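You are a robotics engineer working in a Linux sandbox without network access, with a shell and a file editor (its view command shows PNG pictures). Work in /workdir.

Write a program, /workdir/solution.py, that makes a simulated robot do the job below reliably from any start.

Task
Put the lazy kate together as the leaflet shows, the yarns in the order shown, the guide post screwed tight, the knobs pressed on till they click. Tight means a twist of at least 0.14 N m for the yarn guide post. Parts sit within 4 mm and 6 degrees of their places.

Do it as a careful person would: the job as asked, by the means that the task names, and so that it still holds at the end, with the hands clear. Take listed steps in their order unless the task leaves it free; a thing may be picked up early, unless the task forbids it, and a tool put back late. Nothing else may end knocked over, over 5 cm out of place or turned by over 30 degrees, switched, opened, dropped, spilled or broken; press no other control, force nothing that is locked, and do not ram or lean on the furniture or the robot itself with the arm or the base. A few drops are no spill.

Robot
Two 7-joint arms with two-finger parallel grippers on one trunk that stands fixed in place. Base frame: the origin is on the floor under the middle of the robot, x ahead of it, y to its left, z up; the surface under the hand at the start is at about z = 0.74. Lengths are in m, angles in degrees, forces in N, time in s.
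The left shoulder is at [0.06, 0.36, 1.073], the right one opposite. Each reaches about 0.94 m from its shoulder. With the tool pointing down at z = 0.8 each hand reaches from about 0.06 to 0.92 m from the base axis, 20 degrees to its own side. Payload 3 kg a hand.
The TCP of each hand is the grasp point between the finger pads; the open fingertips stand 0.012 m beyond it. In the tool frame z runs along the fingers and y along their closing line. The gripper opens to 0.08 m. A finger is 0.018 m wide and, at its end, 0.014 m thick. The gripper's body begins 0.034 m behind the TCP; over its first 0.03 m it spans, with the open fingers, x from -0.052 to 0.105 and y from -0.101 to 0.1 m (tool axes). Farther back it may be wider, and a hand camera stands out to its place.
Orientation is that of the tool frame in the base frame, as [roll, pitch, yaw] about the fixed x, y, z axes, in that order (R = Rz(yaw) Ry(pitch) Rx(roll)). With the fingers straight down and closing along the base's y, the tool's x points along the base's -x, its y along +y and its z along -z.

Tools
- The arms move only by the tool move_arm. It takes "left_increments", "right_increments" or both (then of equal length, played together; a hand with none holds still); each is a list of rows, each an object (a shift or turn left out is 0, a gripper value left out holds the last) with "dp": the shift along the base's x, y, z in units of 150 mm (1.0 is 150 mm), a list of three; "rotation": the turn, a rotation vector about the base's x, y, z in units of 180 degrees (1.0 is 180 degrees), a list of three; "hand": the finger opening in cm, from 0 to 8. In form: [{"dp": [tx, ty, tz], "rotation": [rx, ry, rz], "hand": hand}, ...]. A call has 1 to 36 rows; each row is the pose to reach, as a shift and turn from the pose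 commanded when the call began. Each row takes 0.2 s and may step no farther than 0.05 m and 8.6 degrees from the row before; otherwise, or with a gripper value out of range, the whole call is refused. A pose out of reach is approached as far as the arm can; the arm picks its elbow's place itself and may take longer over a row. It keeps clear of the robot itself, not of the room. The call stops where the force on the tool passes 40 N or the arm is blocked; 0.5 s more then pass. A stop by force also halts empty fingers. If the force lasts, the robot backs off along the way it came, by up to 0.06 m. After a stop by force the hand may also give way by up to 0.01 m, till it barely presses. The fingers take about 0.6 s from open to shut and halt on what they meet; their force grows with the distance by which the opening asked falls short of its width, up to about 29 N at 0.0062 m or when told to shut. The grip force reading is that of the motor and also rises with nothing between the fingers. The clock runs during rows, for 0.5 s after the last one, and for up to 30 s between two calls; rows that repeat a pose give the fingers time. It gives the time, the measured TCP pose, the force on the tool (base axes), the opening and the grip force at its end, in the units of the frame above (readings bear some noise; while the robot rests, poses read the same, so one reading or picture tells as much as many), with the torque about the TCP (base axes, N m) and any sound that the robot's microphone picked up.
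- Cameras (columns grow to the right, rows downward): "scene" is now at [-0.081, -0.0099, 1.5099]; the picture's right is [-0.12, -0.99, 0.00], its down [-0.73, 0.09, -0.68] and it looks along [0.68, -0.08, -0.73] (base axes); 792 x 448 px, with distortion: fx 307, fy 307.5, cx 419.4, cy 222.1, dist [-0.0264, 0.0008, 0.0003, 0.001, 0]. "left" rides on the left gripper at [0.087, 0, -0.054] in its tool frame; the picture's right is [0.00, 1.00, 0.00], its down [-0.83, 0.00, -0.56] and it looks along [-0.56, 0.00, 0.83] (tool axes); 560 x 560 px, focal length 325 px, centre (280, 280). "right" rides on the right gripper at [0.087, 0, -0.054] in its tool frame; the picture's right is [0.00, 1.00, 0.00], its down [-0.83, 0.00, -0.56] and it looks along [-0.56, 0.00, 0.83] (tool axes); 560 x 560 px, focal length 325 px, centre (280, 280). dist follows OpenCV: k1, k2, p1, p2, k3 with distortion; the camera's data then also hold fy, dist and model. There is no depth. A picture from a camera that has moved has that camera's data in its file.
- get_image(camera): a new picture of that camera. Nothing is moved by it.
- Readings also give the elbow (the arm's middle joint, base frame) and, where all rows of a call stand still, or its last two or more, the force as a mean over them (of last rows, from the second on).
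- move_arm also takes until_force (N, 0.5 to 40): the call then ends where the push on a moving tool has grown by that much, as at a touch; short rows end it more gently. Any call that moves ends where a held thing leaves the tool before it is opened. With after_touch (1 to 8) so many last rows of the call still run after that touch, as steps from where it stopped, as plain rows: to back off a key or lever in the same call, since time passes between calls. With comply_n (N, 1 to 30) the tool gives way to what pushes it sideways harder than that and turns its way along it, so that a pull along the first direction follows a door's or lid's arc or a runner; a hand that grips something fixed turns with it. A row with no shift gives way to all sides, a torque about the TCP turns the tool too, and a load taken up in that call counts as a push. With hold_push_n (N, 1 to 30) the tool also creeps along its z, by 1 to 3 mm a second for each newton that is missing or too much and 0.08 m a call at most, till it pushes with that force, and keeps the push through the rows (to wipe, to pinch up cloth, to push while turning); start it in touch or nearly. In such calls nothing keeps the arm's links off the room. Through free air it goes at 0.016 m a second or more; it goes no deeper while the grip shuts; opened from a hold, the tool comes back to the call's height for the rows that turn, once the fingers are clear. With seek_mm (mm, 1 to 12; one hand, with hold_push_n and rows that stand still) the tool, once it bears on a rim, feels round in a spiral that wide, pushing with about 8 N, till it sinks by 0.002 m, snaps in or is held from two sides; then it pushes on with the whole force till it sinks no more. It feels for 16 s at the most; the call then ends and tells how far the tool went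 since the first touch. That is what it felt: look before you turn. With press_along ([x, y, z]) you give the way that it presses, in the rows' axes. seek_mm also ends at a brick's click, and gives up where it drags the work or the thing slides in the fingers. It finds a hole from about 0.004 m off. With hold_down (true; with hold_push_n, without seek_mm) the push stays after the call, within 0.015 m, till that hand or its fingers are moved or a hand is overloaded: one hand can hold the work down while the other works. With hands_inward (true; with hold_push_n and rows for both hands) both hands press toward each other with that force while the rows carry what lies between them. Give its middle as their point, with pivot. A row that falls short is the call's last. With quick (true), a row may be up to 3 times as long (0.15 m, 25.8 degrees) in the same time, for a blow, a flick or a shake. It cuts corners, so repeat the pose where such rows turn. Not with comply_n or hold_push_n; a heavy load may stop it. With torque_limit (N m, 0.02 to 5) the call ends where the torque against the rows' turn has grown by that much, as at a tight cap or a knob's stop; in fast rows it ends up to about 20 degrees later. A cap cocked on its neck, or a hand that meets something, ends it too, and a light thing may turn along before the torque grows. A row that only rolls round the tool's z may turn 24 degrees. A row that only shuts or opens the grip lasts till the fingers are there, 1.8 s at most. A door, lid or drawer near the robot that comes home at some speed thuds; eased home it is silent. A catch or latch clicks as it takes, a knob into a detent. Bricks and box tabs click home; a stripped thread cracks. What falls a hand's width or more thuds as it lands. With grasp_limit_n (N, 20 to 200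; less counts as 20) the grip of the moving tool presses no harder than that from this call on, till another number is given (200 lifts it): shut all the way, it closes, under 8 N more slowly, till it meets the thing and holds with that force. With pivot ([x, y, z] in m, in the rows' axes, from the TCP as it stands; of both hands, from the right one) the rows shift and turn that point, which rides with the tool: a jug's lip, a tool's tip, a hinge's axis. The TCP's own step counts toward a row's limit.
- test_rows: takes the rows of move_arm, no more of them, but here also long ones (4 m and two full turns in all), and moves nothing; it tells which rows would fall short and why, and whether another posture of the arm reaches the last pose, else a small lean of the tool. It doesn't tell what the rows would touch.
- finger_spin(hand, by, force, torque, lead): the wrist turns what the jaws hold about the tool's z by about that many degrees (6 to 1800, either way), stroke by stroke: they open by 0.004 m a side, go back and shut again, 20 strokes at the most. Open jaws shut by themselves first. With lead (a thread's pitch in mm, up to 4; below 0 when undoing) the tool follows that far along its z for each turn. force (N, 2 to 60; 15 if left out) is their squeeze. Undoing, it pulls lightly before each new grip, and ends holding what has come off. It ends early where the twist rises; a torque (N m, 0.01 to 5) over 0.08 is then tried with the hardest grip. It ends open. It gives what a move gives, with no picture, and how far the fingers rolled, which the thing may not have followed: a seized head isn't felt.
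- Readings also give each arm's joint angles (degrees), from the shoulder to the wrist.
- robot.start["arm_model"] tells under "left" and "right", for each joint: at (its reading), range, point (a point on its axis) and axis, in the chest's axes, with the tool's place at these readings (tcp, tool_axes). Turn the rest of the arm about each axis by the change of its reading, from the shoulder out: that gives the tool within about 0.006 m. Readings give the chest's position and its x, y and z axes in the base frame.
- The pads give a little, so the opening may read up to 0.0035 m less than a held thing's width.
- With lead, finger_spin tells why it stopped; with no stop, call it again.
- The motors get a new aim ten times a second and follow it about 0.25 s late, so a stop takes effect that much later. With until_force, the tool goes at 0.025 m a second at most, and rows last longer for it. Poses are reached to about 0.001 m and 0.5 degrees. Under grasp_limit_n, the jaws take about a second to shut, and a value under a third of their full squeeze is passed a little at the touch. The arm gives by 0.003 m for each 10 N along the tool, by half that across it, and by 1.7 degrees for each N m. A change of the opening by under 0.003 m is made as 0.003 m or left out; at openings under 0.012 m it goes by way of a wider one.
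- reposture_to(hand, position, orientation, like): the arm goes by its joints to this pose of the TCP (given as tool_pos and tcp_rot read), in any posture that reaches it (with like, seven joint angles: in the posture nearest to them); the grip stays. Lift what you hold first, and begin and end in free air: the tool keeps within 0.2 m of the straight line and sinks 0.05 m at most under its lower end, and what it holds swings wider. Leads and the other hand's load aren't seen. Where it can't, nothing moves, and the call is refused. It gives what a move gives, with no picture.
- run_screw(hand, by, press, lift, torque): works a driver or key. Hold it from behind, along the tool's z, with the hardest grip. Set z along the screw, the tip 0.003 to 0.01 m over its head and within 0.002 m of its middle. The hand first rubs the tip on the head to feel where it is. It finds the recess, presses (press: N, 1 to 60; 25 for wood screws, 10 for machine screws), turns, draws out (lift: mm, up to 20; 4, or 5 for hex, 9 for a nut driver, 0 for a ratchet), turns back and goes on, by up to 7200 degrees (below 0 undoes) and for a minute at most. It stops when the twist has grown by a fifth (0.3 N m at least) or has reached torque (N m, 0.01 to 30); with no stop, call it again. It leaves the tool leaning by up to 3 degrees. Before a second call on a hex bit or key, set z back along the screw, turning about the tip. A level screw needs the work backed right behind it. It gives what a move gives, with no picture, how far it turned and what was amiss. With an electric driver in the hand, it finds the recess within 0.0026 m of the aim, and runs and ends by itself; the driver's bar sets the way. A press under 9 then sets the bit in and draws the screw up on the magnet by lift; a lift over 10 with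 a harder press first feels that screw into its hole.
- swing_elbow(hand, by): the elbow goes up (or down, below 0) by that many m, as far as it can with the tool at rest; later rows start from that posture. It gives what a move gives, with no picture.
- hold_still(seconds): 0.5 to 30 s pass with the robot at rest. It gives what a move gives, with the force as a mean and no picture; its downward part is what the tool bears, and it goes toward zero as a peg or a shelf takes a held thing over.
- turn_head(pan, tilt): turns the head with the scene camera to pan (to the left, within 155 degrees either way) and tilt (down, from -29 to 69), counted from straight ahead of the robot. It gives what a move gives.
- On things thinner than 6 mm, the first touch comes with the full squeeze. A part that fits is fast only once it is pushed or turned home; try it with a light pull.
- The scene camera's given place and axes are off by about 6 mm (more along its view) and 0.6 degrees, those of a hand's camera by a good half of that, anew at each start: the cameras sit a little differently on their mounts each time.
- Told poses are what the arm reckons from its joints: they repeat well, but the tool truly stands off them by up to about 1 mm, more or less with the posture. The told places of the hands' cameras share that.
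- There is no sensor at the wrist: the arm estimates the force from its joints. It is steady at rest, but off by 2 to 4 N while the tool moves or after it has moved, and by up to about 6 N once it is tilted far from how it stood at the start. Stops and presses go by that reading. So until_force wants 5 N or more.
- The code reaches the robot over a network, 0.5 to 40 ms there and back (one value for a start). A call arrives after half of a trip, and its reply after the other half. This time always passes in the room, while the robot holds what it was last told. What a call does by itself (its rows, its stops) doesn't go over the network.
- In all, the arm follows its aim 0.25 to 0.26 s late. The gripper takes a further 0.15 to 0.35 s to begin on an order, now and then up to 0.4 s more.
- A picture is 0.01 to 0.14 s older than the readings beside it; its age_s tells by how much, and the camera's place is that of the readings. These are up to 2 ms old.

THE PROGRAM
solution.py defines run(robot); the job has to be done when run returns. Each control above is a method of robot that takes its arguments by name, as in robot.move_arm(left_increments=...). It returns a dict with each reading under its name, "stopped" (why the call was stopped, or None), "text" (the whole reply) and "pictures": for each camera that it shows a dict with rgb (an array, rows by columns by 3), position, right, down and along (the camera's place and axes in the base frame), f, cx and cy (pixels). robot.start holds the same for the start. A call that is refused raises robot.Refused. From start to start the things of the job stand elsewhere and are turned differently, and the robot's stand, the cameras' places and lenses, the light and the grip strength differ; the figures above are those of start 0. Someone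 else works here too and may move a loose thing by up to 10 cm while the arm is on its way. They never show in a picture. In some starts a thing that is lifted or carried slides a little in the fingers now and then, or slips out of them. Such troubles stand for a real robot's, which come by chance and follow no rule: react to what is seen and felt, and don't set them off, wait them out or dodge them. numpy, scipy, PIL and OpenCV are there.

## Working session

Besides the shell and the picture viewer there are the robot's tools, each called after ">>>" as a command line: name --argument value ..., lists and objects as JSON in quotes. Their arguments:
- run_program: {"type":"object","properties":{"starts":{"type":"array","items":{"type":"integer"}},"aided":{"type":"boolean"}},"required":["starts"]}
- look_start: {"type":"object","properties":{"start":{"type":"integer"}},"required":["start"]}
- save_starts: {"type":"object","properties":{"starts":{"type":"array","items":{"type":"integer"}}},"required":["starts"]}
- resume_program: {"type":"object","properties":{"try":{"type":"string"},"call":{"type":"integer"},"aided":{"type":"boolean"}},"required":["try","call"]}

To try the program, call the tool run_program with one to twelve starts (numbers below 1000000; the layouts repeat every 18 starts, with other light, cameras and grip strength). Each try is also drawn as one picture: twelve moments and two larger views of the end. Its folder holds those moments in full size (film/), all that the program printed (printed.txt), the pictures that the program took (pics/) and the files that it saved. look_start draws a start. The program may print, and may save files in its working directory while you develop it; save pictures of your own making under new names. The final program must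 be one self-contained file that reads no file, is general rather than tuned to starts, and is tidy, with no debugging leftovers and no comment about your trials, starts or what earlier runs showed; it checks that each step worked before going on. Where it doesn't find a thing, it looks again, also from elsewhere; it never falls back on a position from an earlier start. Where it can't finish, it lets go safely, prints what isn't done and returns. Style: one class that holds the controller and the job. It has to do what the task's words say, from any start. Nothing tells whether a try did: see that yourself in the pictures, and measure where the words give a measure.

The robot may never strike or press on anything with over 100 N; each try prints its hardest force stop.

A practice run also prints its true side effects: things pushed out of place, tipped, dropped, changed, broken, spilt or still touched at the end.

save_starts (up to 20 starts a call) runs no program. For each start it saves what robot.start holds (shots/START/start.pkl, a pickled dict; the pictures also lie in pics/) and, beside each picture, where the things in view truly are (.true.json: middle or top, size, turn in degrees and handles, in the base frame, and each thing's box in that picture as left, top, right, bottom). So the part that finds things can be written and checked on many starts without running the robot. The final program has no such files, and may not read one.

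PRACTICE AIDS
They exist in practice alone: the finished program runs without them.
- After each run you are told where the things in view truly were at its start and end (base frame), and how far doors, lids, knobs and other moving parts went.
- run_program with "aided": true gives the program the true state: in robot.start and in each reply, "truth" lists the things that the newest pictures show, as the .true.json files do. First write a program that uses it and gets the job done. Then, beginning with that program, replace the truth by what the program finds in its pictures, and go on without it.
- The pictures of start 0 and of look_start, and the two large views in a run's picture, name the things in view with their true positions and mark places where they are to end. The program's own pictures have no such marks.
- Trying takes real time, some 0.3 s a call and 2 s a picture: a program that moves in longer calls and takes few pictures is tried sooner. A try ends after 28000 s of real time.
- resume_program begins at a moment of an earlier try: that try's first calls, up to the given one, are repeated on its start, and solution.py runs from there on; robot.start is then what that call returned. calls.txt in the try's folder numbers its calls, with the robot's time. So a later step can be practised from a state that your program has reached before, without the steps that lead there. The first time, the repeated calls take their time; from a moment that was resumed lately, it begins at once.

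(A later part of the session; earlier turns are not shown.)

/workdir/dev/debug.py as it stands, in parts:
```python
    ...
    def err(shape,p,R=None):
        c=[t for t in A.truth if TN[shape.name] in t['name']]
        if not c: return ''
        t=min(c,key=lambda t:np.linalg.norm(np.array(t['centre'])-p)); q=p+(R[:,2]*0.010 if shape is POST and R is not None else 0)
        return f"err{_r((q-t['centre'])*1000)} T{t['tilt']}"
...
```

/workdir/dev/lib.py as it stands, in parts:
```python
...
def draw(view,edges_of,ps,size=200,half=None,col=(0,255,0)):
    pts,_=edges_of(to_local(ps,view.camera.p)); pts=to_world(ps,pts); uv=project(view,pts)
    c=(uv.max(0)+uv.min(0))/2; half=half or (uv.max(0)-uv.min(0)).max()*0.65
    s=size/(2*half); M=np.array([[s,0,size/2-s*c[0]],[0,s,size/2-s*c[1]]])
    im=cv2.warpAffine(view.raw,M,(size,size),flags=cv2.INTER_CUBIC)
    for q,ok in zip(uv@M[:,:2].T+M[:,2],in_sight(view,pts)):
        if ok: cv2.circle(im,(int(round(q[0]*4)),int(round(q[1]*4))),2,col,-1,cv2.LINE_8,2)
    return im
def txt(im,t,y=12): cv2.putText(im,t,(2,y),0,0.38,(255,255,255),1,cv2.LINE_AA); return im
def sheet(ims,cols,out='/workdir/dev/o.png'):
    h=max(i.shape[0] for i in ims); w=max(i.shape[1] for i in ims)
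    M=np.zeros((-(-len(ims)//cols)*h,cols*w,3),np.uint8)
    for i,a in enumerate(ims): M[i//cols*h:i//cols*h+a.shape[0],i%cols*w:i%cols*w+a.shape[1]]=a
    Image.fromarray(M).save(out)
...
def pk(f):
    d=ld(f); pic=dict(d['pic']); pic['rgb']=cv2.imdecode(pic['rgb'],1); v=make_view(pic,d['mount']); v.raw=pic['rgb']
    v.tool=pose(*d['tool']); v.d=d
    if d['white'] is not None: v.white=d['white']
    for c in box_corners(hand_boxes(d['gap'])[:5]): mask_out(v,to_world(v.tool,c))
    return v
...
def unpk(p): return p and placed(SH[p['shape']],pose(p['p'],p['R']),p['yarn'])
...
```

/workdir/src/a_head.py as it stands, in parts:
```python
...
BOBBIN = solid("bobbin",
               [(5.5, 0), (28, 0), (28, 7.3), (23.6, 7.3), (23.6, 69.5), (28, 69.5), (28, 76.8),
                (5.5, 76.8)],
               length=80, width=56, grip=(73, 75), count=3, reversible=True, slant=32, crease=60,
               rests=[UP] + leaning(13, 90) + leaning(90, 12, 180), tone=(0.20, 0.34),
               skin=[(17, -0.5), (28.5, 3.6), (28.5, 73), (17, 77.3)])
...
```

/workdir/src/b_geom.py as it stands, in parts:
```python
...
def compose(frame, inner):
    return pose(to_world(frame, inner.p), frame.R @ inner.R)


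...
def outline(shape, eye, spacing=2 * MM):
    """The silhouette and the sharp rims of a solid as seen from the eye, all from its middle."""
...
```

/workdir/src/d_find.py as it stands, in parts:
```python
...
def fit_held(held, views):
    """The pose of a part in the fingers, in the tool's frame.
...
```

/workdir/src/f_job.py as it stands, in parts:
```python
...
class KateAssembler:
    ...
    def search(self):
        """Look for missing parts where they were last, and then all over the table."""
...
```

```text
[185|32] SET DOWN guide post [0.5265, -0.2364, 0.7768] ax[0.0, 0.0, 1.0] s0.00/0.00 yNone err[2.5, -2.4, -21.2] T2
Not done: guide post, right spindle, middle spindle, left spindle, right cork pad, middle cork pad, left cork pad, right bobbin, middle bobbin, left bobbin, right knob, middle knob, left knob
clock 187.5 pics 32 real 534

start 119: the program ran to its end; ended at 911 s after 527 calls; force stops 0; side effects: none; picture: runs/013_start119/film.png
truly, at the start (base frame, m): steel spindle middle [0.685, 0.095, 0.814], turned -90.0 degrees; cork brake pad middle [0.462, 0.103, 0.752], turned 93.0 degrees; red yarn bobbin middle [0.423, -0.274, 0.785], turned -168.0 degrees; steel spindle middle [0.685, 0.15, 0.814], turned -90.0 degrees; cork brake pad middle [0.613, 0.256, 0.752], turned -127.0 degrees; white yarn bobbin middle [0.455, -0.099, 0.788], turned -175.0 degrees; steel spindle middle [0.685, 0.205, 0.814], turned -90.0 degrees; cork brake pad middle [0.731, 0.276, 0.752], turned 110.0 degrees; blue yarn bobbin middle [0.463, -0.385, 0.788], turned 49.0 degrees; end knob middle [0.747, 0.144, 0.759], turned -35.0 degrees; end knob middle [0.549, 0.165, 0.759], turned 123.0 degrees; end knob middle [0.449, 0.011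, 0.759], turned -80.0 degrees; yarn guide post middle [0.463, -0.464, 0.761], turned 29.0 degrees; kate base middle [0.575, -0.12, 0.77], turned -90.0 degrees; grey work board middle [0.595, -0.12, 0.757], turned -90.0 degrees
truly, at the end (base frame, m): steel spindle middle [0.597, -0.215, 0.819], turned -90.0 degrees; cork brake pad middle [0.597, -0.216, 0.782], turned 92.0 degrees; red yarn bobbin middle [0.597, -0.026, 0.827], turned -124.0 degrees; cork brake pad middle [0.597, -0.12, 0.782], turned -126.0 degrees; white yarn bobbin middle [0.597, -0.121, 0.827], turned -174.0 degrees; blue yarn bobbin middle [0.597, -0.215, 0.827], turned 48.0 degrees; end knob middle [0.597, -0.026, 0.883], turned -35.0 degrees; end knob middle [0.597, -0.215, 0.883], turned 122.0 degrees; end knob middle [0.597, -0.121, 0.883], turned -77.0 degrees; yarn guide post middle [0.527, -0.121, 0.816], turned -89.0 degrees
t [1.0, -0.5, 2.1] F [-0.1, -0.6, 2.5] att [45.0, 0.0, -0.0] right el4
[804|106]    ! ['heard: snap'] [0.5973, -0.2157, 0.885] F [-0.1, 0.5, 8.0] gap 0.0238
[805|106]   pressed True [0.5974, -0.2156, 0.885] [0.1, -0.2, 4.0]
[812|108]   base [0.5, -0.1, -0.4] -0.02 s0.63 n313
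[812|108]   exam ('knob [0.5968, -0.2151, 0.8827] ax[0.0, 0.0, 1.0] s0.79/0.77 yNone err[-1.2, -0.1, -0.3] T1', [0.9, 1.0, 0.0])
The right knob is in its place.
[819|110]   refit 2 knob [0.4482, 0.01, 0.7587] ax[0.03, -0.01, 1.0] s0.78/0.74 yNone err[-0.8, -1.0, -0.3] T0 lead 0.30
[827|111]   lower: left [-0.0, 0.2, -0.1] F [0.4, -2.1, 0.9] att [60.0, 0.0, 0.0] right el7
[831|111] PICKED knob right gap 0.0238
[837|113]   held s0.53 [0.1, 0.2, 1.9] d [-0.1, 0.2, -0.4] slant -0.0 (was 0.0) roll -0.1 [0.53/0.52] err[-1.3, 0.1, -0.9] T0 TRUE[-0.4, -0.9, 1.0] T0
[837|113]   base [-0.2, -0.4, 0.2] 0.02 s0.80 n171
[837|113]   tip [0.2, 0.8, 0.1] s0.50
[842|113]   lower: left [0.7, 0.5, 2.2] F [0.0, -2.1, 3.4] att [60.0, -0.0, -0.0] right el4
[849|113]    ! ['heard: snap'] [0.5981, -0.1187, 0.8835] F [-0.3, -1.4, 18.1] gap 0.0236
[849|113]   pressed True [0.5974, -0.1196, 0.8835] [2.0, -1.0, 8.7]
[858|115]   base [0.0, 0.6, -0.6] 0.15 s0.53 n254
[858|115]   exam ('knob [0.5961, -0.1209, 0.8824] ax[0.0, 0.0, 1.0] s0.80/0.73 yNone err[-0.9, 0.1, -0.6] T0', [0.3, -0.1, 0.1])
The middle knob is in its place.
[871|117]   refit 2 knob [0.7474, 0.1421, 0.7595] ax[-0.01, 0.0, 1.0] s0.82/0.69 yNone err[0.4, -1.9, 0.5] T0 lead 0.35
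[874|117]   elbow left 40->13 [0.35, 0.32, 1.22] [2.6, 49.6, 16.4, 84.3, -6.1, 46.0, -75.1] None
[880|118]   lower: left [-0.4, 0.1, 0.6] F [0.3, -1.3, -0.5] att [-45.0, -0.0, 0.0] left el2
[883|118] PICKED knob left gap 0.024
[888|120]   held s0.65 [-0.3, -0.5, 3.2] d [0.1, -0.5, 0.2] slant 0.0 (was 0.0) roll -0.0 [0.65/0.67] err[-0.6, -1.8, 0.3] T1 TRUE[0.5, 1.3, 3.5] T1
[888|120]   base [1.0, -1.5, 0.7] 0.08 s0.78 n242
[888|120]   tip [0.4, 0.1, -0.1] s0.56
[893|120]   lower: left [0.4, -0.2, 2.6] F [-0.4, -0.6, 4.0] att [-45.0, -0.0, 0.0] left el4
[896|120]    ! ['heard: snap'] [0.5986, -0.0277, 0.8864] F [-1.6, 0.5, 11.5] gap 0.024
[896|120]   pressed True [0.5977, -0.0272, 0.8864] [-0.6, -0.5, 5.2]
[904|122]   base [0.2, 0.2, 0.2] 0.14 s0.72 n307
[904|122]   exam ('knob [0.5967, -0.0272, 0.8835] ax[-0.0, -0.01, 1.0] s0.80/0.75 yNone err[-0.3, -1.2, 0.5] T0', [-0.0, -0.1, 0.2])
The left knob is in its place.
The lazy kate is assembled.
clock 911.3 pics 122 real 1939

start 121: the program ran to its end; ended at 250 s after 155 calls; force stops 0; side effects: none; picture: runs/013_start121/film.png
truly, at the start (base frame, m): steel spindle middle [0.685, 0.145, 0.814], turned -90.0 degrees; cork brake pad middle [0.742, 0.229, 0.752], turned 156.0 degrees; red yarn bobbin middle [0.658, -0.403, 0.788], turned 61.0 degrees; steel spindle middle [0.685, 0.2, 0.814], turned -90.0 degrees; cork brake pad middle [0.533, 0.261, 0.752], turned 88.0 degrees; white yarn bobbin middle [0.531, -0.334, 0.788], turned 64.0 degrees; steel spindle middle [0.685, 0.255, 0.814], turned -90.0 degrees; cork brake pad middle [0.614, 0.238, 0.752], turned 149.0 degrees; blue yarn bobbin middle [0.748, -0.409, 0.788], turned 145.0 degrees; end knob middle [0.46, 0.009, 0.759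], turned -13.0 degrees; end knob middle [0.427, 0.059, 0.755], turned 22.0 degrees; end knob middle [0.683, 0.311, 0.759], turned -97.0 degrees; yarn guide post middle [0.51, -0.397, 0.761], turned -105.0 degrees; kate base middle [0.575, -0.07, 0.77], turned -90.0 degrees; grey work board middle [0.595, -0.07, 0.757], turned -90.0 degrees
truly, at the end (base frame, m): steel spindle middle [0.685, 0.145, 0.814], turned -90.0 degrees; cork brake pad middle [0.742, 0.229, 0.752], turned 156.0 degrees; red yarn bobbin middle [0.658, -0.403, 0.788], turned 61.0 degrees; steel spindle middle [0.685, 0.2, 0.814], turned -90.0 degrees; cork brake pad middle [0.533, 0.261, 0.752], turned 88.0 degrees; white yarn bobbin middle [0.531, -0.334, 0.788], turned 64.0 degrees; steel spindle middle [0.685, 0.255, 0.814], turned -90.0 degrees; cork brake pad middle [0.614, 0.238, 0.752], turned 149.0 degrees; blue yarn bobbin middle [0.748, -0.409, 0.788], turned 145.0 degrees; end knob middle [0.46, 0.009, 0.759], turned -13.0 degrees; end knob middle [0.427, 0.059, 0.755], turned 22.0 degrees; end knob middle [0.683, 0.311, 0.759], turned -97.0 degrees; yarn guide post middle [0.51, -0.397, 0.761], turned -105.0 degrees
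.0, 110.9, -6.1] T91 lead 0.05
Setback: the guide post isn't where it was seen
[114|23]   unreachable right [([0.823, -0.289, 0.978], [-11.0, -8.0, 0.0]), ([0.823, -0.289, 0.903], [-11.0, -8.0, 0.0])]
[131|25]   refit 2 guide post [0.8982, -0.3056, 0.7534] ax[0.0, 1.0, -0.09] s0.18/0.65 yNone err[388.2, 101.3, -8.5] T91 lead 0.12
Setback: the guide post isn't where it was seen
[155|29]   spot guide post [0.8247, -0.2874, 0.7539] ax[-0.21, -0.97, 0.13] s0.43/0.86 yNone err[312.5, 99.9, -5.8] T91
[155|29]   spot guide post [0.8907, -0.302, 0.754] ax[-0.21, -0.97, 0.13] s0.42/0.85 yNone err[378.5, 85.4, -5.8] T91
[155|29]   spot guide post [0.8583, -0.2948, 0.7539] ax[-0.24, -0.96, 0.1] s0.71/0.83 yNone err[345.9, 92.6, -6.2] T91
[160|30]   unreachable right [([0.791, -0.282, 0.919], [170.0, 30.0, 0.0]), ([0.791, -0.282, 0.859], [170.0, 30.0, 0.0])]
[163|31]   refit 2 guide post [0.8091, -0.2819, 0.7565] ax[0.08, -1.0, -0.02] s0.22/0.57 yNone err[299.9, 105.1, -4.7] T91 lead 0.14
Setback: the guide post isn't where it was seen
[174|33]   refit 2 guide post [0.8557, -0.2955, 0.755] ax[-0.2, -0.98, 0.1] s0.08/0.49 yNone err[343.8, 91.8, -5.0] T91 lead 0.01
Setback: the guide post isn't where it was seen
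[174|33]   unreachable right [([0.814, -0.287, 0.978], [-11.0, -8.0, 0.0]), ([0.814, -0.287, 0.903], [-11.0, -8.0, 0.0])]
[191|35]   refit 2 guide post [0.8916, -0.303, 0.7533] ax[0.22, 0.94, -0.27] s0.09/0.62 yNone err[383.8, 103.4, -10.5] T91 lead 0.01
Setback: the guide post isn't where it was seen
[214|39]   spot guide post [0.8904, -0.3028, 0.7539] ax[-0.22, -0.97, 0.12] s0.43/0.87 yNone err[378.3, 84.5, -5.9] T91
[214|39]   spot guide post [0.8207, -0.2875, 0.7534] ax[-0.22, -0.97, 0.12] s0.44/0.85 yNone err[308.5, 99.8, -6.3] T91
[227|41]   refit 2 guide post [0.8437, -0.2822, 0.7466] ax[0.01, -1.0, -0.07] s0.22/0.58 yNone err[333.8, 104.8, -15.1] T91 lead 0.10
Setback: the guide post isn't where it was seen
[227|41]   unreachable right [([0.814, -0.288, 0.943], [-11.0, -8.0, 0.0]), ([0.814, -0.288, 0.903], [-11.0, -8.0, 0.0])]
[243|43]   refit 2 guide post [0.8917, -0.3031, 0.753] ax[0.25, 0.94, -0.24] s0.08/0.64 yNone err[384.3, 103.3, -10.3] T91 lead 0.02
Setback: the guide post isn't where it was seen
Giving up: too many setbacks
Not done: guide post, right spindle, middle spindle, left spindle, right cork pad, middle cork pad, left cork pad, right bobbin, middle bobbin, left bobbin, right knob, middle knob, left knob
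clock 249.9 pics 43 real 512

start 123: the program ran to its end; ended at 925 s after 547 calls; force stops 0; side effects: none; picture: runs/013_start123/film.png
truly, at the start (base frame, m): steel spindle middle [0.785, 0.195, 0.814], turned -90.0 degrees; cork brake pad middle [0.555, 0.058, 0.752], turned 89.0 degrees; red yarn bobbin middle [0.555, -0.268, 0.788], turned 99.0 degrees; steel spindle middle [0.785, 0.25, 0.814], turned -90.0 degrees; cork brake pad middle [0.69, 0.307, 0.752], turned -153.0 degrees; white yarn bobbin middle [0.553, -0.151, 0.788], turned 104.0 degrees; steel spindle middle [0.785, 0.305, 0.814], turned -90.0 degrees; cork brake pad middle [0.569, 0.206, 0.752], turned -177.0 degrees; blue yarn bobbin middle [0.776, -0.346, 0.788], turned 160.0 degrees; end knob middle [0.696, 0.392, 0.755], turned 131.0 degrees; end knob middle [0.643, 0.225, 0.759], turned 109.0 degrees; end knob middle [0.77, 0.36, 0.759], turned 157.0 degrees; yarn guide post middle [0.645, -0.385, 0.761], turned -159.0 degrees; kate base middle [0.675, -0.02, 0.77], turned -90.0 degrees; grey work board middle [0.695, -0.02, 0.757], turned -90.0 degrees
truly, at the end (base frame, m): cork brake pad middle [0.696, -0.115, 0.782], turned 104.0 degrees; red yarn bobbin middle [0.697, 0.075, 0.827], turned 114.0 degrees; white yarn bobbin middle [0.696, -0.021, 0.827], turned 102.0 degrees; blue yarn bobbin middle [0.697, -0.115, 0.827], turned 174.0 degrees; end knob middle [0.696, -0.021, 0.883], turned 127.0 degrees; end knob middle [0.696, -0.115, 0.883], turned -176.0 degrees; end knob middle [0.697, 0.075, 0.883], turned 144.0 degrees; yarn guide post middle [0.626, -0.02, 0.816], turned -103.0 degrees
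    ! ['heard: snap'] [0.6965, -0.1151, 0.8876] F [-0.4, 0.8, 17.1] gap 0.024
[809|111]   pressed True [0.6962, -0.115, 0.8877] [0.4, 0.9, 9.4]
[824|113]   base [0.4, 0.2, 0.1] -0.29 s0.74 n284
[824|113]   exam ('knob [0.6963, -0.1147, 0.8829] ax[0.0, -0.0, 1.0] s0.77/0.62 yNone err[-0.7, 1.3, -0.1] T0', [0.6, -0.3, 0.0])
The right knob is in its place.
[834|115]   refit 2 knob [0.696, 0.3924, 0.7542] ax[0.02, 0.29, 0.96] s0.63/0.64 yNone err[-0.0, 0.4, -0.8] T22 lead 0.20
[842|116]   lower: left [-1.0, 0.2, -0.1] F [-0.8, 1.2, 0.3] att [-95.0, -17.0, 0.0] left el6
[846|116] PICKED knob left gap 0.0236
[855|118]   held s0.62 [1.9, -0.3, 3.8] d [1.9, -0.3, -1.5] slant 0.0 (was -0.0) roll 0.1 [0.38/0.62] err[-0.4, 2.4, 0.2] T5 TRUE[-0.5, 0.2, 4.0] T5
[855|118]   base [-0.4, -0.5, 0.2] -0.07 s0.78 n200
[855|118]   tip [0.2, 0.7, 0.2] s0.53
[860|118]    ! ['stopped in row 7 (left hand): the force on the tool changed by as much as was asked; the commanded pose now li'] [0.6972, -0.0215, 0.8989] F [-1.8, 0.6, 0.0] gap 0.0236
[862|118]   lower: left [0.3, -0.1, 2.7] F [-2.4, 1.5, 5.3] att [-95.0, -0.0, 0.0] left el8
[869|118]    ! ['heard: snap'] [0.6975, -0.0217, 0.8872] F [-3.3, 1.4, 18.6] gap 0.0236
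[870|118]   pressed True [0.6969, -0.0208, 0.8872] [-2.5, 1.0, 10.0]
[878|120]   base [-0.1, 0.2, -0.2] -0.04 s0.80 n252
[878|120]   exam ('knob [0.696, -0.0196, 0.883] ax[-0.0, 0.0, 1.0] s0.75/0.65 yNone err[-0.0, 1.4, -0.0] T0', [0.2, 0.1, 0.1])
The middle knob is in its place.
[885|122]   refit 2 knob [0.77, 0.3605, 0.7592] ax[-0.0, -0.0, 1.0] s0.74/0.66 yNone err[0.0, 0.5, 0.2] T0 lead 0.29
[894|123]   lower: left [-0.1, -0.6, 0.0] F [-1.2, 0.8, 0.8] att [-105.0, -0.0, 0.0] left el9
[897|123] PICKED knob left gap 0.024
[903|125]   held s0.67 [0.6, -0.6, 2.4] d [0.0, -0.6, 0.1] slant 0.0 (was 0.0) roll 0.1 [0.67/0.67] err[0.3, 1.8, -0.0] T1 TRUE[-1.2, -0.4, 2.3] T1
[903|125]   base [0.3, -0.2, -0.1] -0.01 s0.78 n225
[903|125]   tip [1.4, 1.0, -0.1] s0.52
[908|125]   lower: left [0.4, -0.3, 2.6] F [-2.5, 2.2, 3.3] att [-105.0, -0.0, 0.0] left el9
[912|125]    ! ['heard: snap'] [0.6992, 0.0749, 0.8855] F [-3.1, 1.6, 14.0] gap 0.0235
[913|125]   pressed True [0.6988, 0.0752, 0.8855] [-2.8, 1.3, 7.8]
[921|127]   base [-0.1, 0.3, 0.1] -0.02 s0.80 n291
[921|127]   exam ('knob [0.697, 0.0758, 0.8831] ax[-0.0, 0.0, 1.0] s0.77/0.67 yNone err[0.0, 0.8, 0.1] T0', [1.1, 0.4, 0.1])
The left knob is in its place.
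The lazy kate is assembled.
clock 924.7 pics 127 real 2009

start 124: the program ran to its end; ended at 918 s after 547 calls; force stops 0; side effects: none; picture: runs/013_start124/film.png
truly, at the start (base frame, m): steel spindle middle [0.685, 0.195, 0.814], turned -90.0 degrees; cork brake pad middle [0.527, 0.302, 0.752], turned -100.0 degrees; red yarn bobbin middle [0.763, -0.322, 0.786], turned 104.0 degrees; steel spindle middle [0.685, 0.25, 0.814], turned -90.0 degrees; cork brake pad middle [0.433, 0.183, 0.75], turned -126.0 degrees; white yarn bobbin middle [0.668, -0.419, 0.788], turned 163.0 degrees; steel spindle middle [0.685, 0.305, 0.814], turned -90.0 degrees; cork brake pad middle [0.745, 0.37, 0.752], turned -163.0 degrees; blue yarn bobbin middle [0.482, -0.252, 0.788], turned -75.0 degrees; end knob middle [0.603, 0.246, 0.759], turned -174.0 degrees; end knob middle [0.442, -0.005, 0.759], turned -42.0 degrees; end knob middle [0.495, 0.369, 0.759], turned -20.0 degrees; yarn guide post middle [0.49, -0.351, 0.761], turned -105.0 degrees; kate base middle [0.575, -0.02, 0.77], turned -90.0 degrees; grey work board middle [0.595, -0.02, 0.757], turned -90.0 degrees
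truly, at the end (base frame, m): red yarn bobbin middle [0.598, 0.075, 0.827], turned 150.0 degrees; cork brake pad middle [0.597, -0.115, 0.782], turned -157.0 degrees; white yarn bobbin middle [0.597, -0.02, 0.827], turned -137.0 degrees; blue yarn bobbin middle [0.597, -0.115, 0.827], turned -119.0 degrees; end knob middle [0.597, -0.02, 0.883], turned -175.0 degrees; end knob middle [0.597, -0.115, 0.883], turned -42.0 degrees; end knob middle [0.597, 0.075, 0.883], turned -19.0 degrees; yarn guide post middle [0.527, -0.02, 0.816], turned 77.0 degrees
 [-0.8, 0.1, -0.4] 0.37 s0.70 n215
[798|115]   tip [-1.0, 0.3, 0.1] s0.49
[803|115]   lower: left [0.6, 0.6, 2.3] F [-1.6, -0.8, 4.6] att [31.0, 0.0, -0.0] right el0
[809|115]    ! ['heard: snap'] [0.5984, -0.1136, 0.8842] F [-1.5, -0.8, 21.2] gap 0.0235
[810|115]   pressed True [0.5972, -0.1142, 0.8843] [-1.5, 0.0, 9.8]
[818|117]   base [-0.3, 0.1, 0.2] 0.38 s0.73 n301
[818|117]   exam ('knob [0.5961, -0.1157, 0.8825] ax[-0.0, -0.01, 1.0] s0.75/0.65 yNone err[-0.9, -0.7, -0.5] T0', [-0.1, 0.1, -0.2])
The right knob is in its place.
[830|119]   refit 2 knob [0.6037, 0.2457, 0.7587] ax[0.02, -0.01, 1.0] s0.76/0.76 yNone err[0.7, -0.3, -0.3] T0 lead 0.29
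[840|120]   lower: left [0.7, 0.4, -0.2] F [-0.5, 0.0, 0.5] att [-105.0, -0.0, 0.0] left el2
[844|120] PICKED knob left gap 0.0235
[852|122]   held s0.61 [-0.5, 0.8, 2.3] d [0.0, 0.8, 0.2] slant 0.0 (was 0.0) roll 0.0 [0.61/0.61] err[0.6, -0.2, -1.3] T0 TRUE[-0.5, 0.1, 1.0] T0
[852|122]   base [2.1, 0.4, -0.5] 0.05 s0.78 n179
[852|122]   tip [0.3, 0.8, 0.1] s0.54
[856|122]   lower: left [-0.0, -0.2, 2.5] F [0.2, 0.1, 4.0] att [-105.0, -0.0, -0.0] left el5
[862|122]    ! ['heard: snap'] [0.5985, -0.0208, 0.8843] F [-0.1, 1.6, 18.3] gap 0.0235
[863|122]   pressed True [0.5976, -0.0197, 0.8844] [1.0, 0.1, 7.4]
[871|124]   base [0.2, -0.1, 0.1] 0.10 s0.76 n292
[871|124]   exam ('knob [0.5981, -0.0205, 0.8825] ax[0.0, 0.0, 1.0] s0.78/0.74 yNone err[1.1, -0.5, -0.5] T0', [0.3, 0.2, 0.3])
The middle knob is in its place.
[878|126]   refit 2 knob [0.496, 0.3683, 0.7581] ax[0.02, -0.02, 1.0] s0.75/0.65 yNone err[1.0, -0.7, -0.9] T0 lead 0.29
[885|127]   lower: left [-0.1, 0.1, 0.5] F [0.9, -0.3, -0.6] att [-120.0, 0.0, 0.0] left el0
[889|127] PICKED knob left gap 0.0238
[897|129]   held s0.53 [-0.2, 0.8, 3.5] d [-0.0, 0.8, -0.3] slant -0.0 (was 0.0) roll -0.1 [0.53/0.55] err[0.9, -0.2, -1.3] T0 TRUE[-0.4, -0.1, 2.2] T0
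[897|129]   base [-0.4, -0.3, -0.2] 0.11 s0.69 n283
[897|129]   tip [0.5, 0.3, -0.4] s0.45
[902|129]   lower: left [0.2, -0.5, 2.8] F [0.3, 0.9, 5.5] att [-120.0, -0.0, 0.0] left el6
[906|129]    ! ['heard: snap'] [0.5988, 0.074, 0.8857] F [-1.4, 0.6, 14.0] gap 0.0238
[906|129]   pressed True [0.5977, 0.0741, 0.8857] [-0.1, 0.6, 6.5]
[915|131]   base [0.2, 0.4, 0.2] 0.10 s0.79 n278
[915|131]   exam ('knob [0.5976, 0.0744, 0.8822] ax[-0.0, -0.0, 1.0] s0.78/0.68 yNone err[0.6, -0.6, -0.8] T0', [0.1, 0.0, -0.0])
The left knob is in its place.
The lazy kate is assembled.
clock 918.0 pics 131 real 1982
```

```bash
cd /workdir; for d in runs/013_start*; do echo "== $d"; grep -E "TRUTH moved|LOST|Setback|heard: [^s]|SET DOWN|post truth.*816|Trace" $d/printed.txt | cut -c1-130 | uniq | head -22; done
```

```text
== runs/013_start108
[114|24] SET DOWN guide post [0.6249, -0.0511, 0.7918] ax[0.26, 0.97, 0.0] s0.00/0.00 yNone err[0.5, 1.6, -27.2] T89
[116|24]   TRUTH moved yarn guide post [0.627, -0.043, 0.793] T 88 yaw 165.0
[144|29] SET DOWN guide post [0.6249, -0.0511, 0.8055] ax[0.0, 0.0, 1.0] s0.00/0.00 yNone err[-0.1, -0.1, -26.5] T1
[146|29]   TRUTH moved yarn guide post [0.624, -0.05, 0.815] T 0 yaw 167.0
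[306|39]   post truth [([0.627, -0.02, 0.816], -108.0)]
== runs/013_start109
[114|24] SET DOWN guide post [0.5757, -0.0535, 0.7915] ax[-0.0, 1.0, 0.0] s0.00/0.00 yNone err[-0.3, 0.5, -28.5] T89
[115|24]   TRUTH moved yarn guide post [0.575, -0.043, 0.793] T 87 yaw 180.0
Setback: something is under the guide post
[152|30] SET DOWN guide post [0.5757, -0.0535, 0.8052] ax[0.0, 0.0, 1.0] s0.00/0.00 yNone err[0.7, -0.5, -26.8] T0
[155|30]   TRUTH moved yarn guide post [0.575, -0.053, 0.815] T 0 yaw 105.0
[317|40]   post truth [([0.577, -0.02, 0.816], 82.0)]
Setback: the spindle isn't where it was seen
Setback: the left arm didn't get there: None
Setback: the left hand finds no clear way
[592|77] SET DOWN cork pad [0.5095, 0.1264, 0.7523] ax[0.0, 0.0, 1.0] s0.00/0.00 yNone err[-0.5, -1.6, -22.7] T1
== runs/013_start110
[122|24] SET DOWN guide post [0.5253, -0.0019, 0.8054] ax[0.0, 0.0, 1.0] s0.00/0.00 yNone err[-0.7, 0.1, -29.6] T0
[124|24]   TRUTH moved yarn guide post [0.524, 0.005, 0.815] T 0 yaw 15.0
[283|34]   post truth [([0.527, 0.03, 0.816], 74.0)]
[823|116]   TRUTH moved end knob [0.538, 0.24, 0.759] T 0 yaw -49.0
[827|117]   TRUTH moved end knob [0.558, 0.247, 0.759] T 0 yaw -49.0
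Setback: the knob isn't where it was seen
== runs/013_start111
[128|24] SET DOWN guide post [0.5738, -0.2023, 0.8056] ax[0.0, 0.0, 1.0] s0.00/0.00 yNone err[0.8, 0.7, -27.4] T1
[130|24]   TRUTH moved yarn guide post [0.573, -0.205, 0.815] T 0 yaw 105.0
[289|34]   post truth [([0.576, -0.17, 0.816], 75.0)]
Setback: the spindle isn't where it was seen
[710|97] LOST bobbin [0.625, -0.478, 0.864] gap 0.0403
Setback: the bobbin has slipped out of the fingers
== runs/013_start113
[124|24] SET DOWN guide post [0.5742, -0.1516, 0.8048] ax[0.0, 0.0, 1.0] s0.00/0.00 yNone err[-0.8, -1.6, -27.2] T2
[127|24]   TRUTH moved yarn guide post [0.574, -0.144, 0.815] T 0 yaw 1.0
[286|34]   post truth [([0.577, -0.12, 0.816], 75.0)]
[306|37] LOST spindle [0.708, 0.02, 0.894] gap 0.0
Setback: the spindle has slipped out of the fingers
[311|37]   TRUTH moved steel spindle [0.735, 0.092, 0.814] T 0 yaw -72.0
[342|42] LOST spindle [0.634, -0.192, 0.898] gap 0.0
Setback: the spindle has slipped out of the fingers
[346|42]   TRUTH moved steel spindle [0.593, -0.217, 0.783] T 90 yaw -57.0
Setback: no left spindle is found
== runs/013_start114
[118|24] SET DOWN guide post [0.5252, -0.0521, 0.8056] ax[0.0, 0.0, 1.0] s0.00/0.00 yNone err[0.2, 0.9, -27.4] T1
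[121|24]   TRUTH moved yarn guide post [0.525, -0.052, 0.815] T 0 yaw 15.0
[294|34]   post truth [([0.527, -0.02, 0.816], 73.0)]
[360|44] LOST spindle [0.667, 0.177, 0.893] gap 0.0
Setback: the spindle has slipped out of the fingers
[367|44]   TRUTH moved steel spindle [0.682, 0.253, 0.815] T 5 yaw -79.0
Setback: the right knob didn't go in
[1029|127] SET DOWN knob [0.5625, -0.2346, 0.7599] ax[0.0, 0.0, 1.0] s0.00/0.00 yNone err[0.5, 1.4, -25.1] T179
== runs/013_start115
[123|24] SET DOWN guide post [0.6264, -0.1024, 0.8054] ax[0.0, 0.0, 1.0] s0.00/0.00 yNone err[0.4, -1.4, -29.6] T0
[125|24]   TRUTH moved yarn guide post [0.626, -0.102, 0.815] T 0 yaw 0.0
[288|34]   post truth [([0.627, -0.07, 0.816], 72.0)]
[662|90] LOST bobbin [0.679, -0.423, 0.938] gap 0.0
Setback: the bobbin has slipped out of the fingers
== runs/013_start117
Setback: something is under the guide post
[185|32] SET DOWN guide post [0.5265, -0.2364, 0.7768] ax[0.0, 0.0, 1.0] s0.00/0.00 yNone err[2.5, -2.4, -21.2] T2
== runs/013_start119
[126|24] SET DOWN guide post [0.5249, -0.1543, 0.8057] ax[0.0, 0.0, 1.0] s0.00/0.00 yNone err[-0.1, -0.3, -28.3] T1
[128|24]   TRUTH moved yarn guide post [0.527, -0.154, 0.815] T 0 yaw 180.0
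[296|34]   post truth [([0.527, -0.121, 0.816], -89.0)]
== runs/013_start121
Setback: the guide post isn't where it was seen
== runs/013_start123
[116|24] SET DOWN guide post [0.6247, -0.052, 0.7916] ax[-0.26, 0.97, 0.0] s0.00/0.00 yNone err[-0.9, 0.6, -27.4] T91
[118|24]   TRUTH moved yarn guide post [0.623, -0.044, 0.791] T 91 yaw -165.0
[152|29] SET DOWN guide post [0.658, -0.0195, 0.8053] ax[0.0, 0.0, 1.0] s0.00/0.00 yNone err[0.0, 0.5, -26.7] T2
[154|29]   TRUTH moved yarn guide post [0.659, -0.021, 0.815] T 0 yaw -149.0
[324|39]   post truth [([0.626, -0.02, 0.816], -103.0)]
== runs/013_start124
[115|25] SET DOWN bobbin [0.6296, -0.234, 0.7876] ax[0.0, 0.0, 1.0] s0.00/0.00 y2 err[-1.4, -1.0, -27.4] T0
[118|25]   TRUTH moved blue yarn bobbin [0.631, -0.233, 0.788] T 0 yaw -120.0
Setback: the fingers didn't get round the guide post
[180|33] SET DOWN guide post [0.5257, -0.0528, 0.8046] ax[0.0, 0.0, 1.0] s0.00/0.00 yNone err[0.7, 0.2, -28.4] T0
[182|33]   TRUTH moved yarn guide post [0.527, -0.052, 0.815] T 0 yaw 16.0
[342|43]   post truth [([0.527, -0.02, 0.816], 77.0)]
Setback: the spindle isn't where it was seen
```

```bash
cd /workdir && g(){ echo "== $1"; grep -E -B$3 -A$4 "$2" runs/013_start$1/printed.txt | cut -c1-175 | head -${5:-40}; }; g 111 LOST 3 8; g 115 LOST 3 8; g 113 LOST 3 4; g 114 LOST 3 6; g 117 "PICKED" 6 9
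```

```text
== 111
[699|96]   yarn 1
[706|97]   lower: left [0.1, -0.1, 0.2] F [-1.4, 1.5, 0.9] att [-15.0, -0.0, -0.0] right el9
[710|97]    ! ['stopped in row 8 (right hand): the held thing left the tool; the commanded pose is now the measured one'] [0.6254, -0.4779, 0.8641] F [-1.5, 1.9, -1.0] gap 0.0
[710|97] LOST bobbin [0.625, -0.478, 0.864] gap 0.0403
Setback: the bobbin has slipped out of the fingers
[715|98]   spot bobbin [0.6254, -0.4759, 0.7899] ax[0.0, 0.0, 1.0] s0.61/0.96 yNone err[-1.6, 0.1, 1.9] T0
[722|100]   refit 2 bobbin [0.6254, -0.4754, 0.7885] ax[0.0, -0.0, 1.0] s0.51/0.86 yNone err[-1.6, 0.6, 0.5] T0 lead 0.51
[722|100]   yarn 1
[728|101]   lower: left [0.3, 0.0, -0.5] F [-1.0, 1.8, 3.0] att [90.0, 0.0, -0.0] right el0
[732|101] PICKED bobbin right gap 0.0558
[741|103]   held s0.41 [0.2, 1.1, 31.5] d [0.4, 1.1, -1.1] slant -0.2 (was 0.0) roll 0.3 [0.41/0.41] err[-1.5, -0.8, 1.3] T1 TRUE[-0.6, -0.4, 32.8] T1
[741|103]   base [-0.3, -0.4, -0.3] -0.22 s0.79 n190
== 115
[656|90]   lower: left [0.3, 0.4, -1.1] F [0.2, -0.4, -0.7] att [15.0, 0.0, -0.0] right el7
[659|90] PICKED bobbin right gap 0.0547
[662|90]    ! ['stopped in row 5 (right hand): the held thing left the tool; the commanded pose is now the measured one'] [0.6787, -0.423, 0.9385] F [-0.2, -2.0, 0.0] gap 0.0
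[662|90] LOST bobbin [0.679, -0.423, 0.938] gap 0.0
Setback: the bobbin has slipped out of the fingers
[666|91]   spot bobbin [0.6772, -0.4218, 0.7884] ax[0.0, 0.0, 1.0] s0.60/0.97 yNone err[0.2, -0.8, 0.4] T0
[673|93]   refit 2 bobbin [0.6774, -0.4221, 0.7875] ax[-0.0, 0.0, 1.0] s0.55/0.89 yNone err[0.4, -1.1, -0.5] T0 lead 0.55
[673|93]   yarn 1
[680|94]   lower: left [-0.1, -0.1, 0.4] F [0.4, -0.1, 0.2] att [90.0, 0.0, -0.0] right el2
[683|94] PICKED bobbin right gap 0.0533
[692|96]   held s0.41 [0.2, -0.6, 33.0] d [0.6, -0.6, -0.5] slant -0.2 (was 0.0) roll 0.2 [0.41/0.42] err[1.2, -0.4, -0.4] T0 TRUE[-0.2, 0.6, 32.6] T0
[692|96]   base [0.7, -0.2, -0.1] -0.01 s0.74 n192
== 113
[302|37]   lower: left [-0.2, 0.3, 0.1] F [1.7, 0.0, 0.7] att [36.0, -18.0, -0.0] right el3
[305|37] PICKED spindle right gap 0.0053
[306|37]    ! ['stopped in row 5 (right hand): the held thing left the tool; the commanded pose is now the measured one'] [0.7082, 0.0204, 0.8936] F [0.9, -2.2, -0.1] gap 0.0
[306|37] LOST spindle [0.708, 0.02, 0.894] gap 0.0
Setback: the spindle has slipped out of the fingers
[311|37]   TRUTH moved steel spindle [0.735, 0.092, 0.814] T 0 yaw -72.0
[317|39]   spot spindle [0.7351, 0.0922, 0.8161] ax[-0.01, -0.02, 1.0] s0.73/1.00 yNone err[0.1, 0.2, 2.1] T0
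[326|41]   refit 2 spindle [0.7353, 0.0929, 0.814] ax[-0.0, -0.0, 1.0] s0.59/1.00 yNone err[0.3, 0.9, -0.0] T0 lead 0.59
[334|42]   lower: left [-0.4, -0.2, -0.3] F [1.5, -1.3, -0.9] att [29.0, -18.0, 0.0] right el7
[338|42] PICKED spindle right gap 0.0099
[342|42]    ! ['stopped in row 17 (right hand): the held thing left the tool; the commanded pose is now the measured one'] [0.6336, -0.1924, 0.8975] F [1.2, -0.5, 0.9] gap 0.0
[342|42] LOST spindle [0.634, -0.192, 0.898] gap 0.0
Setback: the spindle has slipped out of the fingers
[346|42]   TRUTH moved steel spindle [0.593, -0.217, 0.783] T 90 yaw -57.0
[479|61]   refit 2 spindle [0.7348, 0.1485, 0.8136] ax[-0.0, -0.0, 1.0] s0.52/1.00 yNone err[-1.2, 0.5, -0.4] T0 lead 0.52
[487|62]   lower: left [0.2, -0.4, -0.7] F [0.1, 0.9, -1.3] att [-134.0, -10.0, -0.0] left el18
== 114
[355|44]   lower: left [-0.3, -0.1, -0.2] F [0.3, 0.5, 1.0] att [-130.0, 0.0, -0.0] left el10
[359|44] PICKED spindle left gap 0.0055
[360|44]    ! ['stopped in row 4 (left hand): the held thing left the tool; the commanded pose is now the measured one'] [0.667, 0.1769, 0.8929] F [0.1, 2.3, 0.0] gap 0.0
[360|44] LOST spindle [0.667, 0.177, 0.893] gap 0.0
Setback: the spindle has slipped out of the fingers
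[367|44]   TRUTH moved steel spindle [0.682, 0.253, 0.815] T 5 yaw -79.0
[394|49]   spot spindle [0.6788, 0.2539, 0.8167] ax[0.02, 0.07, 1.0] s0.43/1.00 yNone err[-3.2, 0.9, 1.7] T5
[404|51]   refit 2 spindle [0.6824, 0.2535, 0.8142] ax[-0.07, 0.06, 1.0] s0.46/1.00 yNone err[0.4, 0.5, -0.8] T5 lead 0.46
[414|52]   lower: left [-0.5, 0.0, 0.3] F [-0.7, 0.6, 1.2] att [-59.0, -5.0, 2.0] left el4
[417|52] PICKED spindle left gap 0.0101
== 117
[67|18]   spot spindle [0.6847, 0.3029, 0.8165] ax[-0.01, -0.01, 1.0] s0.58/1.00 yNone err[-0.3, -2.1, 2.5] T0
[67|18]   spot spindle [0.6862, 0.1951, 0.8169] ax[-0.04, -0.04, 1.0] s0.52/1.00 yNone err[1.2, 0.1, 2.9] T0
[74|19]   spot knob [0.4525, 0.4006, 0.751] ax[0.03, -0.08, 1.0] s0.56/0.61 yNone err[-0.5, -1.4, -1.0] T90
[83|21]   refit 2 guide post [0.524, -0.3186, 0.7619] ax[-0.78, -0.63, -0.01] s0.73/0.89 yNone err[0.2, -1.9, 0.8] T91 lead 0.42
[91|22]   lower: left [0.4, 0.3, 0.3] F [-1.0, 0.1, 0.9] att [39.0, -29.0, 0.0] right el39
[94|23]   held s0.58 [-5.5, -0.3, 13.2] d [5.3, -0.3, 3.1] slant 46.9 (was 62.0) roll -0.2 [0.30/0.58] err[-2.4, -3.0, -1.2] T91 TRUE[-2.1, 0.5, 7.1] T91
[94|23] PICKED guide post right gap 0.0248
[101|24]   held s0.58 [-6.6, 0.5, 9.6] d [-1.1, 0.8, -3.6] slant 60.5 (was 46.9) roll -0.6 [0.14/0.58] err[0.8, -0.8, 6.8] T16 TRUE[-3.5, 0.9, 8.7] T16
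[105|24]    ! ['stopped in row 13 (right hand): the force on the tool changed by as much as was asked; the commanded pose now '] [0.5235, -0.0479, 0.823] F [-2.1, 0.4, 1.3] ga
[107|24]    ! ['stopped in row 4 (right hand): the force on the tool changed by as much as was asked; the commanded pose now l'] [0.5233, -0.0478, 0.8227] F [-1.9, 0.1, 0.9] g
[107|24]   lower: left [-0.6, 0.7, 8.1] F [-1.9, 0.1, 0.9] att [104.0, 61.0, -2.0] right el18
Setback: something is under the guide post
[110|25]   held s0.57 [-6.5, 0.4, 9.7] d [0.1, -0.1, 0.1] slant 60.3 (was 60.5) roll -0.6 [0.57/0.59] err[0.3, 1.4, 6.9] T2 TRUE[-3.2, 1.0, 9.3] T2
[114|25]    ! ['stopped in row 12 (right hand): the force on the tool changed by as much as was asked; the commanded pose now '] [0.5234, -0.048, 0.8227] F [-0.9, 1.7, 0.8] ga
[116|25]    ! ['stopped in row 4 (right hand): the force on the tool changed by as much as was asked; the commanded pose now l'] [0.5233, -0.0482, 0.8229] F [-0.7, 0.8, 1.3] g
[116|25]   lower: left [-0.4, 0.2, 8.3] F [-0.7, 0.8, 1.3] att [104.0, 61.0, -1.0] right el18
```

```bash
cd /workdir && grep -H "held s" runs/013_start*/printed.txt | python3 -c "
import sys,re,numpy as np
for l in sys.stdin:
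    m=re.search(r'start(\d+).*?(\[\d+\|\d+\]).*held s(\S+) (\[.*?\]) d (\[.*?\]) slant (\S+) \(was (\S+)\) roll (\S+) (\[.*?\]) err(\[.*?\]) T(\d+)',l)
    e=np.array(eval(m[10])); d=np.array(eval(m[5]))
    if np.abs(e).max()>2.4 or np.abs(d).max()>1.6 or abs(float(m[6])-float(m[7]))>2.5 or 3<int(m[11])<85: print(m[1],m[2],'s',m[3],m[4],'d',m[5],'slant',m[6],'was',m[7],m[9],'err',m[10],'T',m[11])
" | grep -v "^114 .*T 1[78]" | head -70
```

```text
108 [526|72] s 0.50 [1.9, 0.1, 3.5] d [-2.0, 0.1, -5.1] slant -34.8 was -30.0 [0.32/0.50] err [-1.9, 0.6, 5.4] T 2
109 [494|68] s 0.52 [0.1, 1.0, 8.4] d [-0.6, 1.0, -0.2] slant -7.3 was -10.0 [0.39/0.52] err [0.3, -1.1, 0.1] T 0
109 [562|76] s 0.53 [-0.4, 0.7, 9.1] d [0.3, 0.7, 0.1] slant 3.2 was 0.0 [0.33/0.53] err [1.3, -0.8, -0.1] T 2
109 [586|77] s 0.56 [1.0, 0.8, 13.6] d [1.3, 0.0, 4.5] slant 3.1 was 3.2 [0.25/0.56] err [0.9, -0.3, 0.3] T 1
110 [115|24] s 0.77 [-10.3, -0.7, 12.1] d [1.7, -1.0, 1.7] slant 54.0 was 61.9 [0.61/0.77] err [0.6, -0.9, -0.9] T 0
110 [650|92] s 0.43 [3.6, -0.4, 32.4] d [3.2, -0.4, -0.4] slant -1.6 was 0.0 [0.30/0.43] err [0.0, 0.3, 0.6] T 2
111 [379|48] s 0.60 [7.0, 1.0, 34.5] d [-0.2, 1.0, -1.2] slant -10.1 was -10.0 [0.60/0.60] err [1.9, 2.4, -2.5] T 2
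111 [665|90] s 0.50 [0.9, 0.9, 47.7] d [0.6, 0.9, 14.6] slant -0.1 was 0.0 [0.19/0.50] err [-2.0, -0.4, 1.4] T 1
113 [118|24] s 0.62 [-11.5, 0.3, 13.4] d [-0.7, -0.3, 2.7] slant 53.8 was 61.8 [0.14/0.62] err [-0.0, -1.4, -0.9] T 2
114 [553|75] s 0.49 [0.9, 0.8, 14.6] d [0.7, 0.8, 5.4] slant 1.1 was 0.0 [0.17/0.49] err [-0.1, 1.3, 0.5] T 0
117 [94|23] s 0.58 [-5.5, -0.3, 13.2] d [5.3, -0.3, 3.1] slant 46.9 was 62.0 [0.30/0.58] err [-2.4, -3.0, -1.2] T 91
117 [101|24] s 0.58 [-6.6, 0.5, 9.6] d [-1.1, 0.8, -3.6] slant 60.5 was 46.9 [0.14/0.58] err [0.8, -0.8, 6.8] T 16
117 [110|25] s 0.57 [-6.5, 0.4, 9.7] d [0.1, -0.1, 0.1] slant 60.3 was 60.5 [0.57/0.59] err [0.3, 1.4, 6.9] T 2
117 [119|26] s 0.59 [-6.5, 0.4, 9.7] d [0.0, -0.0, -0.0] slant 60.4 was 60.3 [0.59/0.58] err [0.0, 0.5, 6.6] T 2
117 [127|27] s 0.58 [-6.7, 0.4, 9.8] d [-0.1, 0.1, 0.1] slant 60.2 was 60.4 [0.58/0.58] err [-0.1, 0.6, 6.7] T 2
117 [136|28] s 0.57 [-6.6, 0.5, 9.8] d [0.0, 0.0, 0.0] slant 60.2 was 60.2 [0.57/0.57] err [0.3, 1.3, 6.0] T 2
117 [144|29] s 0.59 [-6.6, 0.3, 9.8] d [-0.0, -0.1, -0.0] slant 60.2 was 60.2 [0.59/0.59] err [0.3, 0.5, 6.6] T 2
117 [153|30] s 0.56 [-6.9, 0.4, 9.7] d [-0.3, 0.0, -0.1] slant 60.3 was 60.2 [0.56/0.59] err [0.1, 0.8, 6.1] T 2
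117 [162|31] s 0.57 [-6.9, 0.3, 9.8] d [0.0, -0.1, 0.1] slant 60.2 was 60.3 [0.57/0.58] err [0.5, 0.8, 6.2] T 2
117 [176|32] s 0.46 [-7.4, -0.8, 9.4] d [-0.5, -1.1, -0.3] slant 60.4 was 60.2 [0.46/0.58] err [1.3, -2.8, 5.4] T 2
119 [417|53] s 0.69 [0.2, -0.0, 50.6] d [-0.8, -0.0, 14.7] slant 0.6 was -0.0 [0.55/0.69] err [-0.4, -1.4, -0.0] T 1
123 [855|118] s 0.62 [1.9, -0.3, 3.8] d [1.9, -0.3, -1.5] slant 0.0 was -0.0 [0.38/0.62] err [-0.4, 2.4, 0.2] T 5
124 [170|33] s 0.59 [-8.9, 0.1, 8.8] d [3.2, 0.4, -1.6] slant 61.1 was 62.4 [0.36/0.59] err [-0.6, 0.6, 2.9] T 0
```

```bash
cd /workdir && cat > dev/t4.py <<'E'
exec(open('/workdir/dev/lib.py').read())
ims=[]
for s,a in [(117,23),(110,24),(113,24),(124,33),(108,71),(109,75),(110,91),(123,117)]:
    v=pk(f'runs/013_start{s}/v{a:03d}.pk'); held=unpk(v.d['held']); r=fit_held(held,[v])
    for p,t in((held,'prior'),(r,'fit')): ims.append(txt(draw(v,lambda e:outline(held.shape,e),compose(v.tool,p),310,half=85 if held.shape is not BOBBIN else 170),f'{s} {a} {t}'))
sheet(ims,4)
E
python3 dev/t4.py
```

```text
(no output)
```

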